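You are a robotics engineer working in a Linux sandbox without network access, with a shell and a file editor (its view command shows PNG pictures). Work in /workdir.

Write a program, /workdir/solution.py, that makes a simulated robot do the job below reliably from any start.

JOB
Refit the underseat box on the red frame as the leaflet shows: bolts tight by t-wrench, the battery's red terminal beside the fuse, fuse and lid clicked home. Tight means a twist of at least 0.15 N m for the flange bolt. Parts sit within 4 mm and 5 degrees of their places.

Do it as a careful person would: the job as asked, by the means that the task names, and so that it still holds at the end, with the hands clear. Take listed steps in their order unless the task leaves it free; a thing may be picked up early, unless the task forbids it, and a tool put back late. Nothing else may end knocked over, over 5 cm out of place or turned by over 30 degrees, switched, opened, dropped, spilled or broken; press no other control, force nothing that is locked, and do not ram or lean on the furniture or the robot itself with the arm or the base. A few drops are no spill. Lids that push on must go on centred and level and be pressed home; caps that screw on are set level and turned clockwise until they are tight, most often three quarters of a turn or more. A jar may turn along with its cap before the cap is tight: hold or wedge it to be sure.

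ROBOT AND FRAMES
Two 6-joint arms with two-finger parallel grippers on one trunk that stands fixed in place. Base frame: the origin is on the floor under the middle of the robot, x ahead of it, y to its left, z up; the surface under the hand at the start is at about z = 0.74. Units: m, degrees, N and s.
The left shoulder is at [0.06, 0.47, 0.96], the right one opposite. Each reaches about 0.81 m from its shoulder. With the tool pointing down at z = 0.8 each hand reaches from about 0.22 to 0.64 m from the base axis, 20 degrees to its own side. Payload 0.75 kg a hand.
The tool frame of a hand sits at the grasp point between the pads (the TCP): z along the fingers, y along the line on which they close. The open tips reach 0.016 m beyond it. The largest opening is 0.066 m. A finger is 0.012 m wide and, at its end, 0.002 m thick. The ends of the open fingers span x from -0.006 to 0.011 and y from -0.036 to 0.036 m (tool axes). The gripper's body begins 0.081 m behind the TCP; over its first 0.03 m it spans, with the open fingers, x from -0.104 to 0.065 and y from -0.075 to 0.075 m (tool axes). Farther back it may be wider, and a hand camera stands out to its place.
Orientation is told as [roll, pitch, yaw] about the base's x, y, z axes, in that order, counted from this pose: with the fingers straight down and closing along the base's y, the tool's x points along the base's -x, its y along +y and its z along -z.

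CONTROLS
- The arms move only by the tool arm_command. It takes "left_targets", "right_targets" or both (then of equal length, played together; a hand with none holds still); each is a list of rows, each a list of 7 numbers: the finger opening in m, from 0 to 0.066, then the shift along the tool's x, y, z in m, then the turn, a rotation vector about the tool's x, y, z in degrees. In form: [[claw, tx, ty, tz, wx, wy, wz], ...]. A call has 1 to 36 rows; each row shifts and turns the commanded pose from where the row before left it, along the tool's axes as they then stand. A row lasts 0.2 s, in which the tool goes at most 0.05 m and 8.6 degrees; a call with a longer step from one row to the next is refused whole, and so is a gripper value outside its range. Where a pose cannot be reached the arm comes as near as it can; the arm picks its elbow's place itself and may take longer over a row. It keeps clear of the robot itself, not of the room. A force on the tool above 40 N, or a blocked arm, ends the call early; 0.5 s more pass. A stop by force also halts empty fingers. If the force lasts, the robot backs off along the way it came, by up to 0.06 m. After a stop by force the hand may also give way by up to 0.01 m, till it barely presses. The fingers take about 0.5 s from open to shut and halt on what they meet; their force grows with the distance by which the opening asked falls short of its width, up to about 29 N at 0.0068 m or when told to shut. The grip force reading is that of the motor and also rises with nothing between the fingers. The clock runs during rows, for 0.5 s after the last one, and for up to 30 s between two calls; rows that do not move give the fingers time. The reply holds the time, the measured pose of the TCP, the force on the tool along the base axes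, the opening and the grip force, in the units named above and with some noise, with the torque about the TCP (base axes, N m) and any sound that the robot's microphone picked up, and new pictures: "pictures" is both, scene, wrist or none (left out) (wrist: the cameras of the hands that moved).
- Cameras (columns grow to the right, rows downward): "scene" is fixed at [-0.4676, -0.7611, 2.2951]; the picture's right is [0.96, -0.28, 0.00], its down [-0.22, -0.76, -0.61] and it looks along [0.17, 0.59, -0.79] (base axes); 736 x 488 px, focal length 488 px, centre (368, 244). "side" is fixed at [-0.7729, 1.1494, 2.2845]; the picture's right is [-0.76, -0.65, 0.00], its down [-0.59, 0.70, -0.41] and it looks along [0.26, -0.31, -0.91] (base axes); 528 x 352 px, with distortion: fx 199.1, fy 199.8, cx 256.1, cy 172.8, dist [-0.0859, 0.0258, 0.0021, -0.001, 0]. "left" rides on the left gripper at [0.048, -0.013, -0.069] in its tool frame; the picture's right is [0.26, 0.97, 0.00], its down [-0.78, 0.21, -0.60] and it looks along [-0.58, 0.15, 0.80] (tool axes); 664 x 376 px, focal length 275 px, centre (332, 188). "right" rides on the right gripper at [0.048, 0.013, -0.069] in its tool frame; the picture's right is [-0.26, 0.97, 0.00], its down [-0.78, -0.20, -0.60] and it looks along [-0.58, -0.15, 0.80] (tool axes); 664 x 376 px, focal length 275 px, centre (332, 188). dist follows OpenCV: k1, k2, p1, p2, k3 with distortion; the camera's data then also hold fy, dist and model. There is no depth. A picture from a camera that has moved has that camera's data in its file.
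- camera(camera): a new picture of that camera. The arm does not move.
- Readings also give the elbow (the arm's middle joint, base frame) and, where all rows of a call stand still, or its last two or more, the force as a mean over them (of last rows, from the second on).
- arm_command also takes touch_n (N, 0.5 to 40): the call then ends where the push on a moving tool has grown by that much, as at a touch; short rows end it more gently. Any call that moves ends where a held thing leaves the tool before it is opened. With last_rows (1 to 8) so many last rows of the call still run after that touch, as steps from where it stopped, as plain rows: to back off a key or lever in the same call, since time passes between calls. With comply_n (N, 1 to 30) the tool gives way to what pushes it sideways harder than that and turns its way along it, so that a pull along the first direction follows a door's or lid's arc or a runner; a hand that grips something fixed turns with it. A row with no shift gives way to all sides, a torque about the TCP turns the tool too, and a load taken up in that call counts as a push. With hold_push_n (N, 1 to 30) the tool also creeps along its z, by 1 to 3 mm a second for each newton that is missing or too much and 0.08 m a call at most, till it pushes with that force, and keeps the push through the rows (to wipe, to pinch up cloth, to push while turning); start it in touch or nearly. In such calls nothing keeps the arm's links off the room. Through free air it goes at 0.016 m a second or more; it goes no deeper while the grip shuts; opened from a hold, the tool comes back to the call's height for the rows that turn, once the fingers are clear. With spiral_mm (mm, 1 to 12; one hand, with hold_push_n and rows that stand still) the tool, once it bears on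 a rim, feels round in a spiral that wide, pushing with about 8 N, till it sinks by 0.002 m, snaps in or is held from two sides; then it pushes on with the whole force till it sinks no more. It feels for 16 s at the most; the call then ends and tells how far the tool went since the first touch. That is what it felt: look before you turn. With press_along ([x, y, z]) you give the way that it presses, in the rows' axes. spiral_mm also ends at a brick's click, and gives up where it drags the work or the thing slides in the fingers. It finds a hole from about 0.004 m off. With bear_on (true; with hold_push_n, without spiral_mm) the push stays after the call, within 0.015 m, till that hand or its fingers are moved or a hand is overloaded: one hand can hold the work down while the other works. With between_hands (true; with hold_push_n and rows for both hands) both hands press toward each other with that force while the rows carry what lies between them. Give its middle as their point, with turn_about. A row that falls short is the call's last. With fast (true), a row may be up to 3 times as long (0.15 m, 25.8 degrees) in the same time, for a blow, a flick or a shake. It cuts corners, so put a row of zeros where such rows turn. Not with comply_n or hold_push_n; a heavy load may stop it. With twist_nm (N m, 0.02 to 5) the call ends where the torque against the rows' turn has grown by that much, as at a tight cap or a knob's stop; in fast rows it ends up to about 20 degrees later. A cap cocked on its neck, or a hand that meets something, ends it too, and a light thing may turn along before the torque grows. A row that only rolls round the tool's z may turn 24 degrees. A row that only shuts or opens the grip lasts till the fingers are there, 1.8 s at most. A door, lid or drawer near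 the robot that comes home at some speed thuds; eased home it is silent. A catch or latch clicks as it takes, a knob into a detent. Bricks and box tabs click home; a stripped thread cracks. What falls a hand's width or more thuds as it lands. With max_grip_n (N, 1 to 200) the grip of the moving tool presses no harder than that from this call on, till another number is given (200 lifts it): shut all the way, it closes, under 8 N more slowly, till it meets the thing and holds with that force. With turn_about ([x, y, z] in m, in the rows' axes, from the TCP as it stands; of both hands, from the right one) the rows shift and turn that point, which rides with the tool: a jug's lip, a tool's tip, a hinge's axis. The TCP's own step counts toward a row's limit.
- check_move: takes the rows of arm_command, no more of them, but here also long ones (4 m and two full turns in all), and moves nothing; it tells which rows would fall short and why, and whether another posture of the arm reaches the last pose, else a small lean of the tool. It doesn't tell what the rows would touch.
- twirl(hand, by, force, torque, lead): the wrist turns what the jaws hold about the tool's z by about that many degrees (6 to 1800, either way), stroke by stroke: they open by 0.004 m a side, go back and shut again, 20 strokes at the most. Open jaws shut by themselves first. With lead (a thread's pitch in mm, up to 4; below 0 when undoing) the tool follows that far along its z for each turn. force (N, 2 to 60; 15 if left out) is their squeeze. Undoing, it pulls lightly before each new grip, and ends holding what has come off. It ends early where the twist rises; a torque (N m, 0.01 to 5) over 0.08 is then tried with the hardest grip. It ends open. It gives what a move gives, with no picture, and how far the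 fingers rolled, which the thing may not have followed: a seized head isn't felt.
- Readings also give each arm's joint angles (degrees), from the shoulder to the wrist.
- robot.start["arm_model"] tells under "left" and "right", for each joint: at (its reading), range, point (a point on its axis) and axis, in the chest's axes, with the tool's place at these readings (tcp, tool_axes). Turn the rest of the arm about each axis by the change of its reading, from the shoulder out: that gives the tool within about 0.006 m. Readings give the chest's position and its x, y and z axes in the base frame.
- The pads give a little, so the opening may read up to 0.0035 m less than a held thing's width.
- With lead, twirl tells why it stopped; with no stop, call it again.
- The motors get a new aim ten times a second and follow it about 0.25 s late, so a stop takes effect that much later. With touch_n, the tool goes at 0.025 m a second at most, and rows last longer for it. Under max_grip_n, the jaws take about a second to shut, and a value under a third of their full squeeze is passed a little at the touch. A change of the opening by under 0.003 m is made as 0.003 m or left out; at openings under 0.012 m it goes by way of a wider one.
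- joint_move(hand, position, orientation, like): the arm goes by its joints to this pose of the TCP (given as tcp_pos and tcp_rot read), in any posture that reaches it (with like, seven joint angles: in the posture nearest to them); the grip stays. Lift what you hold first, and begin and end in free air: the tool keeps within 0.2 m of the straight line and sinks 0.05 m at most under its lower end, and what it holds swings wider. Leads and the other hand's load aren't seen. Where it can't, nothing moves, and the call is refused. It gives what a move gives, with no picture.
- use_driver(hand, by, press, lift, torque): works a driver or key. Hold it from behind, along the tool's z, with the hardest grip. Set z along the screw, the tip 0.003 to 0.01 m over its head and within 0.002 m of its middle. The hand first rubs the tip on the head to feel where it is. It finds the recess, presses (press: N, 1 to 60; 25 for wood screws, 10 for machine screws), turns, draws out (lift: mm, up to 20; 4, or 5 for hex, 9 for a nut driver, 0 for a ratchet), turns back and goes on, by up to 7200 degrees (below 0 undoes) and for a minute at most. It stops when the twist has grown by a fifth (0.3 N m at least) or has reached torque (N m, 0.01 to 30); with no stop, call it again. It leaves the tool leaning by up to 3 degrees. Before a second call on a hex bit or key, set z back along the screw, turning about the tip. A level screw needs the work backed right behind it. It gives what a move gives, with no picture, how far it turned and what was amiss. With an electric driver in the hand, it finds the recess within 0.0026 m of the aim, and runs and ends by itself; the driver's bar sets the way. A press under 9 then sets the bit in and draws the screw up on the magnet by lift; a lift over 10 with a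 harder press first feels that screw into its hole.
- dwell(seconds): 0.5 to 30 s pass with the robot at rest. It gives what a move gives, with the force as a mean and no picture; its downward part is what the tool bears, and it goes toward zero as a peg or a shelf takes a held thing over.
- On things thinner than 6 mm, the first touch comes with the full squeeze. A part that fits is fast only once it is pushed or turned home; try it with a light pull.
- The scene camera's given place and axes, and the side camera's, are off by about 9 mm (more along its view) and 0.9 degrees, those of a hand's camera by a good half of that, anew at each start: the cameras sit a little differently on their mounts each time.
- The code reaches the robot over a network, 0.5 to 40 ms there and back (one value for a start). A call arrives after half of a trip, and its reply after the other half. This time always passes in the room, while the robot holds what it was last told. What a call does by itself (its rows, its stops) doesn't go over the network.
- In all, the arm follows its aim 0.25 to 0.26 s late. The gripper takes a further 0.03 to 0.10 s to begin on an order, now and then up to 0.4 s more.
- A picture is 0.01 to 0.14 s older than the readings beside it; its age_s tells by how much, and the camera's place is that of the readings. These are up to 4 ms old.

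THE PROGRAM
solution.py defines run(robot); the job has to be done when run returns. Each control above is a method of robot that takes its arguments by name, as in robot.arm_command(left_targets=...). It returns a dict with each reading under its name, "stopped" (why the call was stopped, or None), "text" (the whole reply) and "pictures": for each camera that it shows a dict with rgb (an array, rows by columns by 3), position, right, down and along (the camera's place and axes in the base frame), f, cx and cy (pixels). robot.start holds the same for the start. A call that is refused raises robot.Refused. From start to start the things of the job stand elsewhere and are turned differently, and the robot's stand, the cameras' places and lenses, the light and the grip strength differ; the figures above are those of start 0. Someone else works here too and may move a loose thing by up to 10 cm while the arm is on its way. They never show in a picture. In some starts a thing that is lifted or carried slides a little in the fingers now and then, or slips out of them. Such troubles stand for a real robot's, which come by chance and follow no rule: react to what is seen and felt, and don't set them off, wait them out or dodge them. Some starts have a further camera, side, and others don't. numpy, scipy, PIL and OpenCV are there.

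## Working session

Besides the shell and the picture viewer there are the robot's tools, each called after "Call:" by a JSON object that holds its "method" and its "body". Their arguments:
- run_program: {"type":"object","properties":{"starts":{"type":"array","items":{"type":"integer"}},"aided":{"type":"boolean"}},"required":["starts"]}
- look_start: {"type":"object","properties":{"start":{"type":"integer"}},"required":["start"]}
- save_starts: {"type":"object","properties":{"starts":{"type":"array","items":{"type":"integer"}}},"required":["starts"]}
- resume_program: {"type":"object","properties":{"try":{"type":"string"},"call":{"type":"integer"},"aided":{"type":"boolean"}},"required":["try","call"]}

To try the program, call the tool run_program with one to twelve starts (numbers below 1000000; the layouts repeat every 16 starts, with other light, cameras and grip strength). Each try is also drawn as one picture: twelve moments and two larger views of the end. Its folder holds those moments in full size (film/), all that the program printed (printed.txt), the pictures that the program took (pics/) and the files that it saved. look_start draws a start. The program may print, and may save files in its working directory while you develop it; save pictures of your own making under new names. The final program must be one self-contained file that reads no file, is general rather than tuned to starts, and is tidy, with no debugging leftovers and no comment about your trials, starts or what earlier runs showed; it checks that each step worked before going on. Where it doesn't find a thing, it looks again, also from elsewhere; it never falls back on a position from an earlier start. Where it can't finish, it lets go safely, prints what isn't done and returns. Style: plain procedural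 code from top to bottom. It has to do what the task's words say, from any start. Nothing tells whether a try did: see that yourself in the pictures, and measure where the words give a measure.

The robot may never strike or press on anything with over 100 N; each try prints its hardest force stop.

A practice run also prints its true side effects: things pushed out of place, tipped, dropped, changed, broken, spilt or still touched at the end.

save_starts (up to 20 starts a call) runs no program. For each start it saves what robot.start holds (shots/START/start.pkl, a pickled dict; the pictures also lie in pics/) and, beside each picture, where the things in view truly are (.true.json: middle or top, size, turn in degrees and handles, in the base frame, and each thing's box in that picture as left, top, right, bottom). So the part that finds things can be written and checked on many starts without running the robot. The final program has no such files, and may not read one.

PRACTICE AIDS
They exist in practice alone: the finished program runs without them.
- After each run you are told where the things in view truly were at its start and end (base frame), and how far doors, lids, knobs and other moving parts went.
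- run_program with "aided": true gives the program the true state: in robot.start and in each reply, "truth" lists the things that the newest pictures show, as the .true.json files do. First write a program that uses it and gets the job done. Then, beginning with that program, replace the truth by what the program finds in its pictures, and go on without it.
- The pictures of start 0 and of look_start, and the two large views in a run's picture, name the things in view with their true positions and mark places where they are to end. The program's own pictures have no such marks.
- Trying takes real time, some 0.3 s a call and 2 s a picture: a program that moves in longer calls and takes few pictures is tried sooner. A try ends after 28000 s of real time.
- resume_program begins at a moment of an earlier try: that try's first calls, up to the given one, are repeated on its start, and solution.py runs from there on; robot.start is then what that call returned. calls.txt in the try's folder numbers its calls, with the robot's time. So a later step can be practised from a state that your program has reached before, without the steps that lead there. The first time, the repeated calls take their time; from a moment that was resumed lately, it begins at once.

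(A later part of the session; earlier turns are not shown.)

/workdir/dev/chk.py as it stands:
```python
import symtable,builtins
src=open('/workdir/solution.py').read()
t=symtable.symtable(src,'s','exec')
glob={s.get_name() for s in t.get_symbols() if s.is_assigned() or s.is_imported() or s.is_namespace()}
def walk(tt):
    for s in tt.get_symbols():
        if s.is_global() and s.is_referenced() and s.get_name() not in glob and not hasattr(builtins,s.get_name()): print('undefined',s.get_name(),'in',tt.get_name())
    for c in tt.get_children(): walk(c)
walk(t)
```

```bash
cd /workdir; ls -d tries/* 2>/dev/null | tail -20; ls -d */ ; cat src/p9a.py | head -330
```

```text
dev/
pics/
runs/
shots/
src/
start0/
tmp/


# --------------------------------------------------------------- the wrench

SHAFT = 0.113, 0.0047                      # the height of the grip on the shaft, and the shaft's tool z in it
BAR = 0.1595, 0.022                        # the same for the grip along the bar
BESIDE = 0.032                             # how far apart two hands hold the shaft
HEAD = 0.0072                              # the height of the socket's mouth over a bolt's flange, on its head
TWISTS = 0.28, 0.4, 0.52                   # N m; a bolt is tight from 0.15 on, but rubbing also adds to the twist
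UNLADEN = 'wrench', 'load', 'other arm'    # left out when the room round the wrench is judged


def beside(W, azimuth, height, depth):
    """The pose of a level tool that points along an azimuth and has the wrench at W between its fingers."""
    return W @ tool_on(pointing(azimuth - bearing(W[:3, 0]), 90), Z * height, np.array([PAD[0], 0, depth]))


def over(h, point, azimuth):
    """The tool's pose that holds the wrench upright on a point while it points along an azimuth."""
    T = inv(ARM[h]['inside'])
    return pose(rz(azimuth - bearing(T[:3, 2])), point) @ T


def sweep(h, point):
    """The lowest and the highest azimuth between which a hand can swing round the wrench on a point."""
    spans = [[]]
    for azimuth in bearing(point - SHOULDER[h]) + np.arange(-87, 88, 3):
        qs = [posture(h, beside(shift(point), azimuth, *where), 4) for where in (SHAFT, BAR)]
        if all(q is not None and q[4] < -12 and clearance(h, q, 0.066, (*UNLADEN, 'shoulder')) > 0.004 for q in qs):
            spans[-1].append(azimuth)
        else:
            spans.append([])
    span = max(spans, key=len)
    if len(span) < 22:
        raise Failed('the %s hand has no room to turn the wrench' % h)
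    return span[0], span[-1]


def swing(h, point, azimuth, gap=None, **options):
    """Turn the tool about the upright line through a point until it points along an azimuth."""
    T = goal(h)
    by = wrap(azimuth - bearing(T[:3, 2]))
    qs = trace(h, ARM[h]['q'], [about(point, rz(turn)) @ T for turn in np.linspace(0, by, int(abs(by) / 6) + 2)[1:]])
    if qs is None:
        raise Failed('the %s hand cannot swing the wrench' % h)
    return follow(h, qs, gap, **options)


def evidence(views, W, solids, drops=(0,), blur=0, parts=(STEM, HANDLE)):
    """How much the views bear out some parts of the wrench, if it is lower than W by each of `drops` (mm)."""
    changes, stem = -np.outer(drops, [*W[:3, 2], 0, 0, 0]), [block(W, (-6.5, 6.5), (-6.5, 6.5), (0, 154))]
    found = [edge_scores(views, part, W, changes, blur, [*solids, *stem * (part is HANDLE)]) for part in parts]
    return sum((scores - 0.05) * weight for scores, weight in found)


def fit_wrench(views, W, spread, solids, drops, pivot):
    """The wrench's likely poses near W, or lower by one of `drops` (mm), with their scores. Its bar may be
    turned any way unless `spread` leaves no doubt of that."""
    W = refine(views, STEM, W, np.multiply(spread, [1, 1, 0, 1, 1, 0]), (3, 2, 1), solids, pivot=pivot)[0]
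    yaws = np.arange(-90, 90, 4) if spread[5] else [0]
    table = np.float32([evidence(views, W @ pose(rz(yaw)), solids, drops, 2) for yaw in yaws])
    table -= np.add.outer(0.05 * np.abs(yaws), 0.15 * np.abs(drops))
    return [refine(views, WRENCH, W @ pose(rz(yaws[i]), -drops[j] * MM * Z), np.multiply(spread, 0.7),
                   (2, 1, 1, 0, 0), solids, pivot=pivot) for i, j in peaks(table - table.min() + 1, 5)[:3]]


def see_wrench(views, W, spread, h=None):
    """The pose of the wrench that should be at W. It may lean on its foot, or have swung and slid in a hand."""
    if h:
        T = here(h)
        pivot, solids = at(T, [PAD[0], 0, SHAFT[1]]), finger_solids(T, opening(h))
        height, room = at(inv(W), pivot)[2], max(distances(W[None, :3, 3], ('wrench',))[0], 0)
        rise, fall = max(height - 0.07, 0.003) if spread[5] else 0.003, max(min(BAR[0] - height, room + 0.003), 0)
        drops = 1.5 * np.arange(-int(rise / 0.0015), int(fall / 0.0015) + 1)
        moved = [shift(depth * MM * T[:3, 2]) @ about(pivot, rot(T[:3, 1], swing)) @ W
                 for swing in range(-40, 41, 2) for depth in (-3, 0, 3)]
    else:
        pivot, solids, drops = W[:3, 3], (), 1.5 * np.arange(-2 * spread[2], 2 * spread[2] + 1)
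        moved = [about(pivot, rot(lean, 1)) @ W for lean in lattice((-8, 8), (-8, 8), (0, 0), 1.6) / MM]
    parts = (STEM, HANDLE) if h else (STEM,)
    table = np.array([evidence(views, P, solids, drops, 2, parts) - 0.15 * np.abs(drops) for P in moved])
    guesses, fits = [(W, drops)], []
    for i in np.argsort(-table.max(1)):
        if all(angle(moved[i], other) > 2.5 for other, _ in guesses[1:]):
            drop = drops[table[i].argmax()]
            guesses.append((moved[i] @ up(-drop * MM), drops - drop))
    for some in (guesses[:2], guesses[2:8]):
        fits += [fit for P, lower in some for fit in fit_wrench(views, P, spread, solids, lower, pivot)]
        seen, score = max(fits, key=lambda fit: evidence(views, fit[0], solids)[0]
                          - 0.05 * angle(fit[0], W) - 250 * apart(fit[0], W))
        print('   wrench', desc(seen), round(score, 2), NOW['is']('wrench', seen))  # DBG
        if score > 0.33 and np.linalg.norm(seen[:3, 2] - W[:3, 2]) < 0.05:
            break
    if score < 0.25:
        raise Failed('the wrench is not seen')
    return seen


def check_wrench(h, views, turn):
    """See how the wrench sits in a hand, with its own camera and some views by the other hand."""
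    if not 0.004 < opening(h) < 0.012:
        raise Failed('the wrench is not in the hand')
    carry(h, 'wrench', inv(here(h)) @ see_wrench([snap(h), *views], held(h), [1.5, 1.5, 2, 1.5, 1.5, turn], h))


def check_socket(h):
    """See how the wrench hangs in a hand while the other one watches the socket. That one view leaves its
    height in doubt, which therefore stays as it was known."""
    view, before = snap(OTHER[h]), grip_height(h)
    check_wrench(h, [dict(view, camera=NOW['watch'] @ view['camera'])], 0)
    if abs(grip_height(h) - before) > 0.008:
        raise Failed('the wrench seems to have slid in the fingers')
    carry(h, 'wrench', ARM[h]['inside'] @ up(grip_height(h) - before))


def grip_height(h):
    return at(inv(ARM[h]['inside']), PAD)[2]


def swung(h):
    """By how many degrees the wrench is off square in a hand."""
    return abs(slant(ARM[h]['inside'][:3, 2]) - 90)


def watch_bar(h):
    """Have the other hand look down on the wrench in a hand."""
    views = look(at(held(h), 0.13 * Z), 0.25, 2, (), (25, 62), OTHER[h])
    if views:
        check_wrench(h, views, 4)
    park(OTHER[h])


def watch_socket(h, W, name):
    """Have the other hand watch the socket go down to W and onto a thing, which shows by how much that
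    hand's camera is off."""
    WORLD['wrench'] = [part for turn in range(-30, 31, 10) for part in wrench_blocks(W @ pose(rz(turn), 0.005 * Z))]
    views = look(middle(name) + 0.04 * Z, 0.17, 1, ('wrench',), (50, 90), OTHER[h])
    del WORLD['wrench']
    if not views:
        raise Failed('the %s hand cannot watch the wrench' % OTHER[h])
    P, score = refine(views, kind(name)['model'], PLACE[name], [0.8, 0.8, 0.8, 0, 0, 1], (1, 1, 0, 0, 0))
    print('   watch', ((P - PLACE[name])[:3, 3] * 1000).round(1), round(score, 2), [np.linalg.norm(v['camera'][:3, 3] - middle(name)).round(3) for v in views])  # DBG
    NOW['watch'] = shift((PLACE[name] - P)[:3, 3] * (score > 0.1))
    check_socket(h)


def grasp_shaft(h):
    """Shut the fingers, which are round the shaft, on the wrench."""
    if not 0.004 < grip(h, 0) < 0.012:
        raise Failed('the fingers missed the wrench')
    I = inv(here(h)) @ PLACE['wrench']
    shaft = at(I, at(inv(I), PAD) * Z)
    carry(h, 'wrench', shift(-shaft[1] * Y) @ about(shaft, rz(wrap(180 - bearing(I[:3, 2])))) @ I)


def reach_wrench(h, azimuth, height=SHAFT[0]):
    """Come to the upright wrench from the side, and take it by its shaft."""
    T = beside(PLACE['wrench'], azimuth, height, SHAFT[1])
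    travel(h, solve(h, T @ up(-0.06), posture(h, T), 1.5), 0.066)
    put('wrench', see_wrench([snap(h)], PLACE['wrench'], [1, 1, 1, 0.5, 0.5, 0]))
    T = beside(PLACE['wrench'], azimuth, height, SHAFT[1])
    line(h, T, 0.026, step=0.008)
    learn(h)
    settle(h, T, tolerance=0.001, lever=0.05, tries=4)
    grasp_shaft(h)


def leave_wrench(h):
    """Open the fingers and back away from the upright wrench."""
    put('wrench', held(h))
    hold(h)
    follow(h, [joints(h)], 0.026)
    line(h, goal(h) @ up(-0.06), step=0.01)


def best_azimuth(h, point, height=SHAFT[0], wish=None):
    """The azimuth from which a hand best comes to the wrench on a point and lifts it, in sight of the other,
    and if possible close to one that is wished for."""
    def cost(azimuth):
        T = beside(shift(point), azimuth, height, SHAFT[1])
        q = posture(h, T, 6)
        way = q is not None and trace(h, q, [T @ up(-0.03), T @ up(-0.06), T @ up(-0.03), *lifts(T, 0.125)])
        if not way:
            return np.inf
        bent = -np.array(way)[:, 4]
        awkward = abs(azimuth - radial) + 0.3 * SIDE[h] * azimuth + 3 * max(0, 30 - bent[0]) + 5 * max(0, bent.max() - 98)
        awkward += 0 if wish is None else 2 * max(0, abs(wrap(azimuth - wish, 180)) - 18)
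        return awkward - 5000 * min(least_room(h, way, 0.066, UNLADEN), 0.02)

    radial = bearing(point - SHOULDER[h])
    return min(radial + np.arange(-100, 101, 5), key=cost)


def pass_wrench(g, inward=65):
    """Give the wrench from a hand to the other, which takes it beside the first one's fingers. Both point
    `inward` by so many degrees."""
    h, point = OTHER[g], np.array([0.36, 0, PLACE['box'][2, 3] + 0.18])
    print('   pass', g, inward)  # DBG
    travel(g, posture(g, over(g, point, -inward * SIDE[g])))
    watch_bar(g)
    put('wrench', held(g))
    height = grip_height(g)
    reach_wrench(h, -inward * SIDE[h], height - BESIDE if height > 0.092 else max(SHAFT[0], height + BESIDE))
    leave_wrench(g)
    del WORLD['wrench']
    park(g)


def wrench_stands():
    """Tell if the wrench is seen to stand where it was left."""
    for _ in range(2 if PLACE['wrench'][2, 2] > 0.8 else 0):
        views = look(middle('wrench'), 0.22, 3, ('wrench',), (20, 70))
        try:
            put('wrench', see_wrench(views, PLACE['wrench'], [1.5, 1.5, 4, 1, 1, 4]))
        except Failed:
            continue
        if apart(PLACE['stand'], PLACE['wrench']) < 0.02:
            put('stand', refine(views, STAND, PLACE['stand'], [1.5, 1.5, 0.5, 0, 0, 1], solids=WORLD['wrench'])[0])
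            print('   stand', desc(PLACE['stand']))  # DBG
        return True
    return False


def pick_up_wrench():
    """Take the wrench from where it has fallen, and have the other hand take it square."""
    if PLACE['wrench'][2, 2] > 0.8:
        seek('wrench')
    locate('wrench')
    put('wrench', PLACE['wrench'] @ pose(rz(180 * (PLACE['wrench'][2, 1] < 0))))
    h, how, T, _, _ = plan('wrench', PLACE['wrench'], [])
    park(OTHER[h])
    take(h, 'wrench', how, T)
    pass_wrench(h)


def get_wrench(h):
    """Have the wrench square in a hand: from where it is, and by way of the other hand if need be."""
    if not holder('wrench') and wrench_stands():
        point = PLACE['wrench'][:3, 3]
        g = 'left' if point[1] > 0 else 'right'
        reach_wrench(g, best_azimuth(g, point))
        line(g, up(0.1) @ goal(g), step=0.008)
    if not holder('wrench'):
        pick_up_wrench()
    if holder('wrench') == h and swung(h) > 4:
        pass_wrench(h)
    if holder('wrench') != h:
        pass_wrench(OTHER[h])


def hover(h, point, azimuth, height):
    """Bring the wrench above a point, and see that it is still square in the hand."""
    go_above(h, over(h, point, azimuth), height)
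    watch_bar(h)
    if swung(h) > 12:
        raise Failed('the wrench has swung in the fingers')
    return over(h, point, azimuth) @ ARM[h]['inside']


def feel_head(h, W):
    """Lower the wrench toward W, where it is turned so that the socket cannot go on the bolt. The touch on the
    head tells how far the wrench reaches down from the hand."""
    T = W @ inv(ARM[h]['inside'])
    line(h, up(0.016) @ T, step=0.008)
    learn(h)
    settle(h, up(0.015) @ T, ARM[h]['inside'][:3, 3], 0.001, 0.03, 3)
    for height in np.arange(0.001, -0.012, -0.003):
        line(h, up(height) @ T, step=0.003)
        above = held(h)[2, 3] - W[2, 3]
        print('   feel', round(height * 1000), desc(inv(W) @ held(h)), NOW['spy'](h))  # DBG
        if above > height + 0.0045:
            carry(h, 'wrench', ARM[h]['inside'] @ up(HEAD - above))
            return line(h, up(above + 0.008) @ T, step=0.004)
    raise Failed('the socket does not meet the bolt')


def engage(h, name, azimuth):
    """Set the socket on the head of a bolt, flats to flats, with the hand within 30 degrees of an azimuth."""
    point = at(PLACE[name], 0.0015 * Z)
    W = hover(h, point, azimuth, 0.075)
    turn = wrap(bearing(PLACE[name][:3, 0]) - bearing(W[:3, 0]), 60)
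    feel_head(h, W @ pose(rz(turn - np.copysign(30, turn))))
    W = W @ pose(rz(turn))
    line(h, up(0.03) @ W @ inv(ARM[h]['inside']), step=0.01)
    watch_socket(h, W, name)
    enter(h, W, HEAD, 0.009, 0.0013, 0.03, check_socket, (8, -8, 19, -19))
    put('wrench', pose(rz(bearing(held(h)[:3, 0])), point))
    hold(h)
    follow(h, [joints(h)], 0.026)
    park(OTHER[h])
    line(h, beside(PLACE['wrench'], bearing(goal(h)[:3, 2]), *SHAFT))
    see_bar(h, name)


def see_bar(h, name, azimuth=None):
    """Open the hand wide and note how the wrench and the bolt under it are turned, if need be as also seen
    from another azimuth. Gives the bar's bearing."""
    grip(h, 0.066)
    views = [snap(h)]
    if azimuth is not None:
        swing(h, PLACE['wrench'][:3, 3], azimuth)
        views.append(snap(h))
    yaw = bearing(see_wrench(views, PLACE['wrench'], [1, 1, 1, 1, 1, 3])[:3, 0])
    put('wrench', pose(rz(yaw), PLACE['wrench'][:3, 3]))
    put(name, pose(rz(yaw + 5), PLACE[name][:3, 3]))
    return yaw


def clockwise(before, after):
    """How far the bar has been turned between two of its bearings."""
    return (before - after + 25) % 180 - 25


def run_down(h, name, low, high):
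    """Spin the wrench by its shaft, stroke by stroke, until it slips in the fingers."""
    point = PLACE['wrench'][:3, 3]
    for _ in range(int(3000 / (high - low))):
        before = bearing(PLACE['wrench'][:3, 0])
        swing(h, point, high, 0.026)
        learn(h)
        grip(h, 0)
        swing(h, point, low)
        gap = opening(h)  # DBG
        short = clockwise(before, see_bar(h, name)) < 0.75 * (high - low)
        print('   stroke', _, round(clockwise(before, bearing(PLACE['wrench'][:3, 0]))), round(high - low), gap)  # DBG
        if short and clockwise(before, see_bar(h, name, low + 50)) < 0.75 * (high - low):
            return
    raise Failed('the bolt does not seat')
```

```bash
cd /workdir; sed -n 330,460p src/p9a.py; cat src/p9b.py; ls runs | tail -5; ls runs/078*
```

```text
def pull_bar(h, name, azimuth, low, twist):
    """Take the wrench along its bar and turn it toward `low`. Tells if the twist came to be enough, and how
    far the wrench has turned."""
    point = PLACE['wrench'][:3, 3]
    T = beside(PLACE['wrench'], azimuth, *BAR)
    swing(h, point, azimuth, 0.066)
    line(h, up(SHAFT[0] - BAR[0]) @ T)
    line(h, T, step=0.01)
    learn(h)
    settle(h, T, tolerance=0.001, lever=0.05, tries=3)
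    if not 0.006 < grip(h, 0) < 0.012:
        raise Failed('the fingers missed the bar')
    ran = swing(h, point, low, twist_nm=twist)
    print('   pulled', ran, round(azimuth - bearing(here(h)[:3, 2])), round(azimuth - low), opening(h), NOW['read'][h + '_ft_torque'])  # DBG
    follow(h, [joints(h)], 0.066)
    line(h, beside(PLACE['wrench'], bearing(goal(h)[:3, 2]), SHAFT[0], BAR[1]), step=0.01)
    line(h, beside(PLACE['wrench'], bearing(goal(h)[:3, 2]), *SHAFT))
    return not ran, clockwise(azimuth, see_bar(h, name, azimuth))


def lift_wrench(h, azimuth):
    """Take the wrench by its shaft and lift it off the bolt. Where the socket binds, take it anew."""
    W = PLACE['wrench']
    for aside in (0, 5, -5, 10, -10):
        swing(h, W[:3, 3], azimuth + aside, 0.026)
        learn(h)
        settle(h, beside(W, azimuth + aside, *SHAFT), tolerance=0.001, lever=0.05, tries=3)
        grasp_shaft(h)
        T = goal(h)
        line(h, up(0.025) @ T, step=0.004)
        print('   lifted', desc(inv(T) @ here(h)))  # DBG
        if here(h)[2, 3] > T[2, 3] + 0.012:
            return line(h, up(0.075) @ T, step=0.005)
        line(h, T, step=0.005)
        put('wrench', W)
        hold(h)
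        follow(h, [joints(h)], 0.026)
    raise Failed('the wrench binds on the bolt')


def tighten(n):
    """Run the n-th bolt down with the wrench, and tighten it by the bar. If a mishap has taken it out of its
    hole, start it anew."""
    name = BOLTS[n]
    if NOW['chance'] in (1, 3) and empty(n):
        FITTED.discard(name)
    if name not in FITTED:
        if holder('wrench'):
            return_wrench()
        start_bolt(n)
    h = 'left' if PLACE[name][1, 3] > PLACE['box'][1, 3] else 'right'
    get_wrench(h)
    place = PLACE[name][:2, 3]
    seated = np.r_[place, hole('box', n, COLLAR_TOP)[2]]
    low, high = sweep(h, seated)
    centre = (low + high) / 2
    print('   sweep', low, high)  # DBG
    engage(h, name, centre)
    stops, turned = 0, 0
    for attempt in range(10):
        if not attempt or turned > 70:
            run_down(h, name, max(low, centre - 57), min(high, centre + 57))
            turned = 0
        put('wrench', pose(PLACE['wrench'][:3, :3], seated + 0.0015 * Z))
        put(name, pose(PLACE[name][:3, :3], seated))
        azimuth = low + (bearing(PLACE['wrench'][:3, 0]) - low) % 180
        if not low + 40 < azimuth < high:
            turn = -60 if azimuth - 60 > low + 40 and azimuth - 60 < high else 60
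            lift_wrench(h, centre - turn / 2)
            engage(h, name, centre + turn / 2)
            continue
        stopped, more = pull_bar(h, name, azimuth, max(low, azimuth - 55), TWISTS[stops])
        stops, turned = stops + stopped, turned + more
        print('   tight?', stops, round(turned))  # DBG
        if stopped and (turned > 20 or stops == len(TWISTS)):
            return lift_wrench(h, centre)
    raise Failed('the %s does not get tight' % name)


def return_wrench():
    """Put the wrench back. The hands meet at an angle that leaves its bar pointing about as it did at first."""
    h = 'left' if PLACE['stand'][1, 3] > 0 else 'right'
    g, point = OTHER[h], at(PLACE['stand'], STAND_FLOOR * MM * Z)
    if holder('wrench') == g:
        bar = bearing(held(g)[:3, 0]) - bearing(here(g)[:3, 2]) + best_azimuth(h, point, SHAFT[0] - BESIDE)
        pass_wrench(g, min(range(56, 125, 4), key=lambda inward: abs(wrap(bar + 2 * inward * SIDE[h] - NOW['bar'], 180))))
    get_wrench(h)
    wish = NOW['bar'] + bearing(here(h)[:3, 2]) - bearing(held(h)[:3, 0])
    W = hover(h, point, best_azimuth(h, point, grip_height(h), wish), 0.115)
    line(h, up(0.07) @ W @ inv(ARM[h]['inside']), step=0.01)
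    watch_socket(h, up(0.04) @ W, 'stand')
    T = enter(h, W, (STAND_TOP - STAND_FLOOR) * MM, 0.008, 0.0016, 0.1, check_socket)
    line(h, up(0.001) @ T, step=0.006)
    print('   in stand', desc(inv(W) @ held(h)), NOW['spy'](h))  # DBG
    leave_wrench(h)
    if see_wrench([snap(h)], W, [1, 1, 2, 1.5, 1.5, 3])[2, 3] > point[2] + 0.01:
        raise Failed('the wrench does not stand in its stand')


# ------------------------------------------------------------------ the job

def set_down(h):
    """Lower the held thing straight down onto whatever is under it, and let go."""
    name = ARM[h]['thing']
    points = np.r_[at(held(h), kind(name).get('body', outline(name))), at(here(h), hand_points(opening(h)))]
    drop = next(z for z in np.arange(0, 1, 0.002) if distances(points - z * Z).min() < 0.001)
    line(h, up(-drop) @ here(h), step=0.005)
    put(name, held(h))
    let_go(h, min(opening(h) + 0.012, 0.066), 0.03)


def recover():
    """After a mishap: put down what is held, or note where it was lost, and get the hands clear."""
    for name in ('unseen', 'astray', *[ARM[h]['thing'] for h in HANDS]):
        WORLD.pop(name, None)
    for h in HANDS:
        name = ARM[h]['thing']
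        if name and opening(h) < 0.0015:
            PLACE[name] = held(h)
            hold(h)
        elif name and name != 'wrench':
            try:
                places = rest_places(name, held(h)[:3, 3])
                put_down(h, (places + [where_taken(h)])[ways_on(h, [], places, 0).argmin()])
            except Failed:
                if ARM[h]['thing']:
                    set_down(h)
        if not ARM[h]['thing']:
            grip(h, min(opening(h) + 0.012, 0.066))
            park(h)


STEPS = [('finding the things', explore, ()), ('the box on the frame', fit_box, ()),
         ('lining up the box', line_up_box, ()),
         *[('starting %s' % name, start_bolt, (n,)) for n, name in enumerate(BOLTS)],
         *[('tightening %s' % name, tighten, (n,)) for n, name in enumerate(BOLTS)],
         ('the wrench back in its stand', return_wrench, ()),
         ('the battery', fit_battery, ()), ('the fuse', fit_fuse, ()), ('the lid', fit_lid, ())]


def do(step, arguments):
    """Do a step, trying again after a mishap; tells if it got done."""
    for attempt in range(8):
        NOW['chance'] = min(attempt, 4)
        try:
            if attempt:
                recover()
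            step(*arguments)
            return True
        except Exception as trouble:    # a failed check, a refused call, or pictures that show too little to go on
            print('Trouble:', trouble)
    return False


def run(robot):
    begin(robot)
    left = list(STEPS)
    while left and do(*left[0][1:]):
        left.pop(0)
    if holder('wrench') and not do(return_wrench, ()) and holder('wrench'):
        do(set_down, (holder('wrench'),))
    do(recover, ())
    print('Not done: ' + ', '.join(what for what, _, _ in left) if left else 'Done.')
078_start147
078_start149
078_start152
078_start155
078_start157
runs/078_start144:
calls.txt
film
film.png
pics
printed.txt
solution.py

runs/078_start145:
calls.txt
film
film.png
pics
printed.txt
solution.py

runs/078_start146:
calls.txt
film
film.png
pics
printed.txt
solution.py

runs/078_start147:
calls.txt
film
film.png
pics
printed.txt
solution.py

runs/078_start149:
calls.txt
film
film.png
pics
printed.txt
solution.py

runs/078_start152:
calls.txt
film
film.png
pics
printed.txt
solution.py

runs/078_start155:
calls.txt
film
film.png
pics
printed.txt
solution.py

runs/078_start157:
calls.txt
film
film.png
pics
printed.txt
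solution.py
```

```bash
cd /workdir; cat runs/078_start147/printed.txt | head -40; grep -n -i "stop" runs/078_start147/calls.txt | cut -c1-220 | head -40; wc -l runs/078_start14*/calls.txt; ls -l --time-style=full-iso runs/07[78]*/calls.txt runs/07[78]*/solution.py | awk '{print $7,$9}'
```

```text
Trouble: the right arm was stopped in row 9 (right hand): the force on the tool passed its limit at 40 N (the readings are from after the stop); the commanded pose is now the measured one
Trouble: the right arm was stopped in row 7 (right hand): the force on the tool passed its limit at 40 N (the readings are from after the stop); the commanded pose is now the measured one
Trouble: the right arm was stopped in row 5 (right hand): the force on the tool passed its limit at 40 N (the readings are from after the stop); the commanded pose is now the measured one
Trouble: the right arm was stopped in row 5 (right hand): the force on the tool passed its limit at 40 N (the readings are from after the stop); the commanded pose is now the measured one
Trouble: the right arm was stopped in row 5 (right hand): the force on the tool passed its limit at 40 N (the readings are from after the stop); the commanded pose is now the measured one
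Trouble: the right arm was stopped in row 6 (right hand): the force on the tool passed its limit at 40 N (the readings are from after the stop); the commanded pose is now the measured one
Trouble: the right arm was stopped in row 7 (right hand): the force on the tool passed its limit at 40 N (the readings are from after the stop); the commanded pose is now the measured one
Trouble: the wrench has swung in the fingers
Not done: tightening bolt 4, the wrench back in its stand, the battery, the fuse, the lid
  1445 runs/078_start144/calls.txt
  1492 runs/078_start145/calls.txt
  1529 runs/078_start146/calls.txt
  1452 runs/078_start147/calls.txt
  1995 runs/078_start149/calls.txt
  7913 total
00:00:00.000000000 runs/077_start132/calls.txt
20:44:34.777236568 runs/077_start132/solution.py
00:00:00.000000000 runs/077_start134/calls.txt
20:44:26.343632046 runs/077_start134/solution.py
00:00:00.000000000 runs/077_start135/calls.txt
20:44:34.981661007 runs/077_start135/solution.py
00:00:00.000000000 runs/077_start137/calls.txt
20:44:35.091510336 runs/077_start137/solution.py
00:00:00.000000000 runs/077_start138/calls.txt
20:44:26.232662178 runs/077_start138/solution.py
00:00:00.000000000 runs/077_start140/calls.txt
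20:44:26.040055849 runs/077_start140/solution.py
00:00:00.000000000 runs/077_start142/calls.txt
20:44:33.999468057 runs/077_start142/solution.py
00:00:00.000000000 runs/077_start143/calls.txt
20:44:25.912606335 runs/077_start143/solution.py
00:00:00.000000000 runs/078_start144/calls.txt
22:00:10.294266395 runs/078_start144/solution.py
00:00:00.000000000 runs/078_start145/calls.txt
21:59:59.215314010 runs/078_start145/solution.py
00:00:00.000000000 runs/078_start146/calls.txt
22:00:09.699622861 runs/078_start146/solution.py
00:00:00.000000000 runs/078_start147/calls.txt
21:59:58.927344420 runs/078_start147/solution.py
00:00:00.000000000 runs/078_start149/calls.txt
21:59:58.647274894 runs/078_start149/solution.py
00:00:00.000000000 runs/078_start152/calls.txt
22:00:09.930677668 runs/078_start152/solution.py
00:00:00.000000000 runs/078_start155/calls.txt
21:59:58.088065880 runs/078_start155/solution.py
00:00:00.000000000 runs/078_start157/calls.txt
22:00:08.060690748 runs/078_start157/solution.py
```

```bash
cd /workdir; for f in follow line grip hold carry put held holder park let_go; do grep -n "^def $f(" -A32 solution.py | awk 'NR==1{print;next} /^[0-9]+-def /{exit} {print}'; done
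```

```text
341:def follow(h, qs, gap=None, **options):
342-    """Lead the joints through qs, taking up their friction on the way and easing off at the end.
343-    The more the shoulder bears, the more slowly it can rise."""
344-    last, way, aims = joints(h), np.zeros(6), []
345-    q = last
346-    for target in qs:
347-        target = spared(h, q, target)
348-        rows = int(max(q[1] - target[1], 0) / max(1.8 * (STALL - strain(h, q)), 0.25)) + 1
349-        for q in np.linspace(q, target, rows + 1)[1:]:
350-            moves = np.abs(q - last) > [0.03, 0.03 if may_rise(h, q) else 0.11, 0.03, 0.03, 0.03, 0.03]
351-            way, last = np.where(moves, np.sign(q - last), way), np.where(moves, q, last)
352-            aims.append(aim(h, q, 0.85 * way))
353-    ARM[h]['q'] = q
354-    return send(h, aims + [aims[-1], aim(h, q)], gap, **options)
355-
356-
362:def line(h, T, gap=None, step=0.02):
363-    qs = straight(h, ARM[h]['q'], T, step)
364-    if qs is None or not follow(h, qs, gap):
365-        raise Failed('a straight move is out of reach of the %s arm' % h)
366-
367-
368:def grip(h, gap):
369-    send(h, [ARM[h]['aim']] * 2, gap)
370-    return opening(h)
371-
372-
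401:def hold(h, name=None, points=(), mass=0, centre=PAD):
402-    """Note what a hand holds: its outline, mass and centre, in the tool frame."""
403-    ARM[h].update(thing=name, held=np.reshape(points, (-1, 3)), mass=mass, centre=centre)
404-
405-
1676:def carry(h, name, I):
1677-    """Note that a hand holds a thing, whose pose in the tool frame is I."""
1678-    hold(h, name, at(I, outline(name)), *load_of(name, inv(I)))
1679-    ARM[h]['inside'] = I
1680-    WORLD.pop(name, None)
1681-
1682-
1394:def put(name, P):
1395-    """Note where a thing is."""
1396-    PLACE[name] = P
1397-    WORLD[name] = kind(name)['blocks'](P)
1398-
1399-
1687:def held(h):
1688-    """The pose of the thing in a hand."""
1689-    return here(h) @ ARM[h]['inside']
1690-
1691-
1683:def holder(name):
1684-    return next((h for h in HANDS if ARM[h]['thing'] == name), None)
1685-
1686-
596:def park(h):
597-    if np.abs(ARM[h]['q'] - parked(h)).max() > 2:
598-        travel(h, parked(h))
599-
600-
601-# ------------------------------------------------------------------ seeing
602-
603-FOCAL, WIDTH, HEIGHT = 275.4, 664, 376
604-LENS = np.array([[FOCAL, 0, 331.5], [0, FOCAL, 187.5], [0, 0, 1]])
605-WHOLE = np.pad(np.ones((HEIGHT - 6, WIDTH - 6)), 3)
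606-TENSORS = {}    # the edge images that were last used
607-
608-
1761:def let_go(h, gap, rise):
1762-    """Open the fingers and raise the hand."""
1763-    hold(h)
1764-    follow(h, [joints(h)], gap)
1765-    line(h, up(rise) @ goal(h), step=0.008)
1766-
1767-
```

```bash
cd /workdir; nproc; head -5 runs/078_start147/calls.txt | cut -c1-200; sed -n 1280,1400p runs/078_start147/calls.txt | cut -c1-140; grep -n "^def send(" -A62 solution.py; grep -n "^def enter(" -A50 solution.py
```

```text
2
1 0.7 s joint_move
2 1.4 s joint_move
3 6.4 s arm_command
4 8.3 s arm_command
5 13.7 s arm_command
1280 2596.2 s arm_command
1281 2601.1 s arm_command
1282 2602.8 s arm_command
1283 2602.8 s camera
1284 2608.0 s arm_command
1285 2609.1 s arm_command
1286 2614.0 s arm_command
1287 2616.2 s arm_command
1288 2616.2 s camera
1289 2621.3 s arm_command
1290 2622.4 s arm_command
1291 2627.3 s arm_command
1292 2629.5 s arm_command
1293 2629.5 s camera
1294 2634.7 s arm_command
1295 2635.8 s arm_command
1296 2640.7 s arm_command
1297 2642.0 s arm_command
1298 2642.0 s camera
1299 2647.2 s arm_command
1300 2648.3 s arm_command
1301 2653.0 s arm_command
1302 2655.1 s arm_command
1303 2655.1 s camera
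1304 2660.2 s arm_command
1305 2661.4 s arm_command
1306 2666.3 s arm_command
1307 2667.6 s arm_command
1308 2667.6 s camera
1309 2672.8 s arm_command
1310 2673.9 s arm_command
1311 2678.8 s arm_command
1312 2680.9 s arm_command
1313 2680.9 s camera
1314 2686.1 s arm_command
1315 2687.2 s arm_command
1316 2692.1 s arm_command
1317 2693.8 s arm_command
1318 2693.9 s camera
1319 2699.0 s arm_command
1320 2700.1 s arm_command
1321 2705.0 s arm_command
1322 2706.7 s arm_command
1323 2706.7 s camera
1324 2711.9 s arm_command
1325 2713.0 s arm_command
1326 2717.9 s arm_command
1327 2719.7 s arm_command
1328 2719.7 s camera
1329 2724.9 s arm_command
1330 2726.0 s arm_command
1331 2730.9 s arm_command
1332 2733.1 s arm_command
1333 2733.1 s camera
1334 2738.2 s arm_command
1335 2739.3 s arm_command
1336 2744.3 s arm_command
1337 2746.4 s arm_command
1338 2746.4 s camera
1339 2751.6 s arm_command
1340 2752.7 s arm_command
1341 2757.6 s arm_command
1342 2758.9 s arm_command
1343 2758.9 s camera
1344 2764.0 s arm_command
1345 2765.1 s arm_command
1346 2770.1 s arm_command
1347 2772.6 s arm_command
1348 2772.6 s camera
1349 2777.8 s arm_command
1350 2778.9 s arm_command
1351 2783.8 s arm_command
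1352 2786.0 s arm_command
1353 2786.0 s camera
1354 2787.1 s arm_command
1355 2787.1 s camera
1356 2789.8 s arm_command
1357 2789.9 s camera
1358 2792.0 s arm_command
1359 2793.1 s arm_command
1360 2794.2 s arm_command
1361 2795.3 s arm_command
1362 2796.4 s arm_command
1363 2798.7 s arm_command
1364 2801.0 s arm_command
1365 2801.7 s joint_move
1366 2802.7 s arm_command
1367 2807.9 s arm_command
1368 2807.9 s camera
1369 2811.0 s arm_command
1370 2811.1 s camera
1371 2813.5 s arm_command
1372 2813.5 s camera
1373 2819.3 s arm_command
1374 2821.2 s arm_command
1375 2821.9 s joint_move
1376 2822.8 s arm_command
1377 2824.4 s arm_command
1378 2825.1 s joint_move
1379 2826.0 s arm_command
1380 2832.6 s arm_command
1381 2832.7 s camera
1382 2840.4 s arm_command
1383 2841.2 s arm_command
1384 2841.2 s camera
1385 2844.1 s arm_command
1386 2844.1 s camera
1387 2849.3 s arm_command
1388 2850.9 s arm_command
1389 2851.6 s joint_move
1390 2852.5 s arm_command
1391 2854.1 s arm_command
1392 2854.8 s joint_move
1393 2855.7 s arm_command
1394 2857.5 s arm_command
1395 2858.2 s joint_move
1396 2859.2 s arm_command
1397 2861.1 s arm_command
1398 2861.8 s joint_move
1399 2862.7 s arm_command
1400 2866.0 s arm_command
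305:def send(h, aims, gap=None, **options):
306-    """Play a list of joint aims as rows, and tell if they ran to their end."""
307-    arm, rows = ARM[h], []
308-    arm['gap'] = arm['gap'] if gap is None else gap
309-    for q in aims:
310-        A, B = fk(h, arm['aim']), fk(h, q)
311-        n = int(max(apart(A, B) / 0.04, angle(A, B) / 7.5)) + 1
312-        for step in np.linspace(arm['aim'], q, n + 1)[1:]:
313-            B = fk(h, step)
314-            D, A = inv(A) @ B, B
315-            rows.append([float(x) for x in (arm['gap'], *D[:3, 3], *rvec(D[:3, :3]))])
316-        arm['aim'] = q
317-    for i in range(0, len(rows), 36):
318-        reply = call('arm_command', **{h + '_targets': rows[i:i + 36]}, **options)
319-        if reply['stopped'] or 'out of reach' in reply['text']:
320-            resync(h)
321-            if reply['stopped'] and not options:
322-                raise Failed('the %s arm was %s' % (h, reply['stopped']))
323-            return False
324-    return True
325-
326-
327-def resync(h):
328-    """Order the pose in which the arm is, so that the running sum of the rows is known again."""
329-    arm = ARM[h]
330-    arm['q'] = joints(h)
331-    arm['aim'] = aim(h, arm['q'])
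332-    T = fk(h, arm['aim'])
333-    turn = Rotation.from_matrix(T[:3, :3] @ DOWN).as_euler('xyz', degrees=True)
334-    like = np.insert(arm['q'] * JOINT_SIGN[h], 2, 0)
335-    try:
336-        call('joint_move', hand=h, position=T[:3, 3].tolist(), orientation=turn.tolist(), like=like.tolist())
337-    except NOW['robot'].Refused:
338-        arm['aim'] = arm['q']
339-
340-
341-def follow(h, qs, gap=None, **options):
342-    """Lead the joints through qs, taking up their friction on the way and easing off at the end.
343-    The more the shoulder bears, the more slowly it can rise."""
344-    last, way, aims = joints(h), np.zeros(6), []
345-    q = last
346-    for target in qs:
347-        target = spared(h, q, target)
348-        rows = int(max(q[1] - target[1], 0) / max(1.8 * (STALL - strain(h, q)), 0.25)) + 1
349-        for q in np.linspace(q, target, rows + 1)[1:]:
350-            moves = np.abs(q - last) > [0.03, 0.03 if may_rise(h, q) else 0.11, 0.03, 0.03, 0.03, 0.03]
351-            way, last = np.where(moves, np.sign(q - last), way), np.where(moves, q, last)
352-            aims.append(aim(h, q, 0.85 * way))
353-    ARM[h]['q'] = q
354-    return send(h, aims + [aims[-1], aim(h, q)], gap, **options)
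355-
356-
357-def learn(h, gain=0.2):
358-    """The sum of the rows drifts: after a move in free air, correct it by where the arm came to rest."""
359-    ARM[h]['aim'] = ARM[h]['aim'] + gain * np.clip(joints(h) - ARM[h]['q'], -2, 2)
360-
361-
362-def line(h, T, gap=None, step=0.02):
363-    qs = straight(h, ARM[h]['q'], T, step)
364-    if qs is None or not follow(h, qs, gap):
365-        raise Failed('a straight move is out of reach of the %s arm' % h)
366-
367-
1823:def enter(h, P, mouth, entry, play, lever, check, turns=(), deeper=0):
1824-    """Lower the held thing toward P and by `entry` into an opening whose mouth is `mouth` above P, and then to
1825-    make sure by `deeper`. Where it lands on the rim, try again turned or beside that place. Gives the tool's
1826-    pose that takes it on to P."""
1827-    def sunk():
1828-        return (P[2, 3] + mouth - held(h)[2, 3]) / entry
1829-
1830-    ahead = unit((P @ inv(ARM[h]['inside']))[:3, :3] @ (Z - X) * [1, 1, 0] + 1e-9)
1831-    beside = np.cross(Z, ahead)
1832-    around = [(-a, -b, 0) for a, b in [(0, 0), (0.6, 0), *ring(1.1, 6)[[1, 5, 3, 0, 2, 4]], *ring(2, 7)]]
1833-    for a, b, turn in around[:4] + [(-0.3, 0, turn) for turn in turns] + around[4:]:
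1834-        I = ARM[h]['inside']
1835-        T = shift((a * ahead + b * beside) * play) @ P @ pose(rz(turn)) @ inv(I)
1836-        line(h, up(mouth + 0.0045) @ T, step=0.008)
1837-        learn(h)
1838-        settle(h, up(mouth + 0.0035) @ T, I[:3, 3], 0.3 * play + 0.0001, lever, 6)
1839-        line(h, up(mouth - entry) @ T, step=0.003)
1840-        if 0.35 < sunk() < 0.6:    # it may only have slid in the fingers
1841-            check(h)
1842-        if sunk() > 0.35 and deeper:
1843-            line(h, up(mouth - deeper) @ shift((here(h) - T)[:3, 3] * [1, 1, 0]) @ T, step=0.003)
1844-        if sunk() > max(0.35, (deeper - 0.0055) / entry):
1845-            return shift((here(h) - T)[:3, 3] * [1, 1, 0]) @ T
1846-        line(h, up(mouth + 0.008) @ T, step=0.004)
1847-        check(h)
1848-    raise Failed('the %s does not go in' % ARM[h]['thing'])
1849-
1850-
1851-# ------------------------------------------------------ the box and its parts
1852-
1853-def see_ring(views, model, point):
1854-    """The middle of a hole or collar that is expected at a point."""
1855-    T, score = refine(views, model, shift(point), [2, 2, 0.7, 0, 0, 0], (3, 2, 2, 1, 1, 0, 0, 0))
1856-    if score < 0.15:
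1857-        raise Failed('a hole for a bolt is not seen')
1858-    return T[:3, 3]
1859-
1860-
1861-def see_box(x, tilt=0.3):
1862-    """Look at the part of the box around x (mm), and note where the box is as seen from there."""
1863-    views = look(at(PLACE['box'], np.array([x, 0, 105]) * MM), 0.2, 3, ('box', 'frame', 'battery'), (0, 40))
1864-    B, score = refine(views, BOX, PLACE['box'], [2, 2, 3 * tilt, tilt, 0.7 * tilt, 0.5])
1865-    if score < SURE:
1866-        raise Failed('the box is not seen on the frame')
1867-    put('box', B)
1868-
1869-
1870-def eased(h, P):
1871-    """The tool's pose that has the box at P. If the box has swung so that the hand has no room there, the hand
1872-    turns back as far as it needs to; the frame then swings the box back."""
1873-    tools = [P @ inv(ARM[h]['inside']) @ about(PAD, ry(turn)) for turn in sorted(range(-30, 31, 3), key=abs)]
```

```bash
cd /workdir; sed -n 1365,1452p runs/078_start147/calls.txt | tr '\n' ';' ; echo; ls runs/078_start147/pics | tail -50 | tr '\n' ' '; cat dev/final.sh; ls dev
```

```text
1365 2801.7 s joint_move;1366 2802.7 s arm_command;1367 2807.9 s arm_command;1368 2807.9 s camera;1369 2811.0 s arm_command;1370 2811.1 s camera;1371 2813.5 s arm_command;1372 2813.5 s camera;1373 2819.3 s arm_command;1374 2821.2 s arm_command;1375 2821.9 s joint_move;1376 2822.8 s arm_command;1377 2824.4 s arm_command;1378 2825.1 s joint_move;1379 2826.0 s arm_command;1380 2832.6 s arm_command;1381 2832.7 s camera;1382 2840.4 s arm_command;1383 2841.2 s arm_command;1384 2841.2 s camera;1385 2844.1 s arm_command;1386 2844.1 s camera;1387 2849.3 s arm_command;1388 2850.9 s arm_command;1389 2851.6 s joint_move;1390 2852.5 s arm_command;1391 2854.1 s arm_command;1392 2854.8 s joint_move;1393 2855.7 s arm_command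;1394 2857.5 s arm_command;1395 2858.2 s joint_move;1396 2859.2 s arm_command;1397 2861.1 s arm_command;1398 2861.8 s joint_move;1399 2862.7 s arm_command;1400 2866.0 s arm_command;1401 2871.5 s arm_command;1402 2871.5 s camera;1403 2874.2 s arm_command;1404 2874.2 s camera;1405 2874.3 s camera;1406 2885.2 s arm_command;1407 2888.3 s arm_command;1408 2891.9 s arm_command;1409 2891.9 s camera;1410 2897.1 s arm_command;1411 2897.1 s camera;1412 2897.1 s camera;1413 2904.9 s arm_command;1414 2909.0 s arm_command;1415 2909.0 s camera;1416 2911.7 s arm_command;1417 2912.9 s arm_command;1418 2914.0 s arm_command;1419 2915.1 s arm_command;1420 2916.2 s arm_command;1421 2917.3 s arm_command;1422 2918.4 s arm_command;1423 2920.8 s arm_command;1424 2925.5 s arm_command;1425 2932.1 s arm_command;1426 2937.7 s arm_command;1427 2937.7 s camera;1428 2940.1 s arm_command;1429 2940.1 s camera;1430 2940.1 s camera;1431 2947.3 s arm_command;1432 2949.2 s arm_command;1433 2956.2 s arm_command;1434 2956.2 s camera;1435 2956.2 s camera;1436 2956.3 s camera;1437 2958.2 s arm_command;1438 2959.3 s arm_command;1439 2960.5 s arm_command;1440 2961.6 s arm_command;1441 2962.7 s arm_command;1442 2963.8 s arm_command;1443 2964.9 s arm_command;1444 2966.6 s arm_command;1445 2968.9 s arm_command;1446 2970.1 s arm_command;1447 2972.2 s arm_command;1448 2972.2 s camera;1449 2973.6 s arm_command;1450 2980.7 s arm_command;1451 2981.6 s arm_command;1452 2988.8 s arm_command;
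876_left.json 876_left.png 881_left.json 881_left.png 886_left.json 886_left.png 892_left.json 892_left.png 897_left.json 897_left.png 902_left.json 902_left.png 907_left.json 907_left.png 912_left.json 912_left.png 917_left.json 917_left.png 922_left.json 922_left.png 928_left.json 928_left.png 933_left.json 933_left.png 938_left.json 938_left.png 943_left.json 943_left.png 945_left.json 945_left.png 947_left.json 947_left.png 961_left.json 961_left.png 963_left.json 963_left.png 973_right.json 973_right.png 975_right.json 975_right.png 976_left.json 976_left.png 980_right.json 980_right.png 989_left.json 989_left.png 991_left.json 991_left.png 992_right.json 992_right.png #!/bin/bash
cd /workdir; cat src/p*.py | grep -v '# DBG$' > solution.py; python -c "import ast;ast.parse(open('solution.py').read())"; python dev/chk.py
ba0.py
ba1.py
base0.py
bx.py
c0.py
c1.py
cal0.py
chk.py
cv.py
dbg.py
e1.py
e10.py
e11.py
e12.py
e13.py
e14.py
e15.py
e16.py
e17.py
e18.py
e19.py
e2.py
e20.py
e21.py
e22.py
e23.py
e24.py
e25.py
e26.py
e3.py
e30.py
e31.py
e32.py
e33.py
e34.py
e4.py
e5.py
e6.py
e7.py
e8.py
e9.py
edgefit.py
final.sh
fit0.py
jam.py
k2.py
k3.py
kba.py
kin.py
last.py
lay.py
ld.py
mk.sh
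mont.py
mot0.py
mot1.py
off.py
old_p6.py
ortho.py
s8.py
sh.py
short.py
stop.py
stop2.py
stops.py
sub.py
sv.py
truth.py
w0.py
w1.py
```

```bash
cd /workdir; grep -n "^class Failed" -B2 -A4 src/p*.py
for d in $(ls -d runs/07[0-8]*); do echo "$d $(date -r $d/solution.py +%H:%M 2>/dev/null) $(date -r $d +%H:%M) $(wc -l < $d/calls.txt)"; done
```

```text
src/p1.py-26-
src/p1.py-27-
src/p1.py:28:class Failed(Exception):
src/p1.py-29-    """A step could not be done."""
src/p1.py-30-
src/p1.py-31-
src/p1.py-32-# ---------------------------------------------------------------- geometry
runs/070_start46 16:11 16:43 1444
runs/070_start47 16:11 16:43 1493
runs/070_start48 16:10 16:45 1554
runs/070_start49 16:10 16:47 1729
runs/070_start50 16:11 16:49 1762
runs/070_start53 16:11 16:49 1813
runs/070_start57 16:10 16:32 543
runs/070_start61 16:10 16:45 1504
runs/071_start65 17:01 17:15 393
runs/071_start66 17:01 17:16 412
runs/071_start68 17:01 17:17 395
runs/071_start69 17:01 17:16 383
runs/071_start73 17:01 17:15 360
runs/071_start77 17:01 17:17 421
runs/071_start81 17:01 17:15 393
runs/071_start82 17:01 17:19 443
runs/072_start51 17:57 18:35 1778
runs/072_start52 17:57 18:34 1521
runs/072_start54 17:57 18:31 1504
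runs/072_start56 17:57 18:36 1697
runs/072_start58 17:57 18:43 2344
runs/072_start60 17:57 18:35 1560
runs/072_start62 17:57 18:33 1530
runs/072_start89 17:57 18:38 1754
runs/073_start90 18:52 19:23 1494
runs/073_start91 18:52 19:02 173
runs/073_start92 18:52 19:21 1358
runs/073_start93 18:52 19:02 185
runs/073_start94 18:52 19:23 1489
runs/073_start95 18:52 19:24 1509
runs/073_start96 18:52 19:21 1457
runs/073_start97 18:52 19:22 1481
runs/074_start107 19:29 19:37 218
runs/074_start109 19:29 19:37 212
runs/074_start123 19:30 19:36 196
runs/074_start125 19:29 19:37 243
runs/074_start91 19:30 19:36 200
runs/074_start93 19:29 19:36 207
runs/075_start109 19:50 20:02 328
runs/075_start125 19:50 20:00 247
runs/075_start56 19:50 20:02 271
runs/075_start61 19:50 19:59 211
runs/075_start69 19:50 19:58 180
runs/075_start77 19:50 20:00 239
runs/075_start91 19:50 19:58 187
runs/075_start93 19:50 19:59 203
runs/076_start128 20:04 20:39 1526
runs/076_start129 20:04 20:35 1402
runs/076_start130 20:04 20:37 1459
runs/076_start131 20:04 20:40 1651
runs/076_start133 20:04 20:40 1606
runs/076_start136 20:04 20:39 1508
runs/076_start139 20:04 20:34 1365
runs/076_start141 20:04 20:42 1931
runs/077_start132 20:44 21:18 1356
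runs/077_start134 20:44 21:16 1361
runs/077_start135 20:44 21:17 1412
runs/077_start137 20:44 21:20 1538
runs/077_start138 20:44 21:35 2282
runs/077_start140 20:44 21:12 1112
runs/077_start142 20:44 21:21 1697
runs/077_start143 20:44 21:18 1473
runs/078_start144 22:00 22:32 1445
runs/078_start145 21:59 22:31 1492
runs/078_start146 22:00 22:33 1529
runs/078_start147 21:59 22:31 1452
runs/078_start149 21:59 22:39 1995
runs/078_start152 22:00 22:39 2090
runs/078_start155 21:59 22:32 1449
runs/078_start157 22:00 22:33 1550
```

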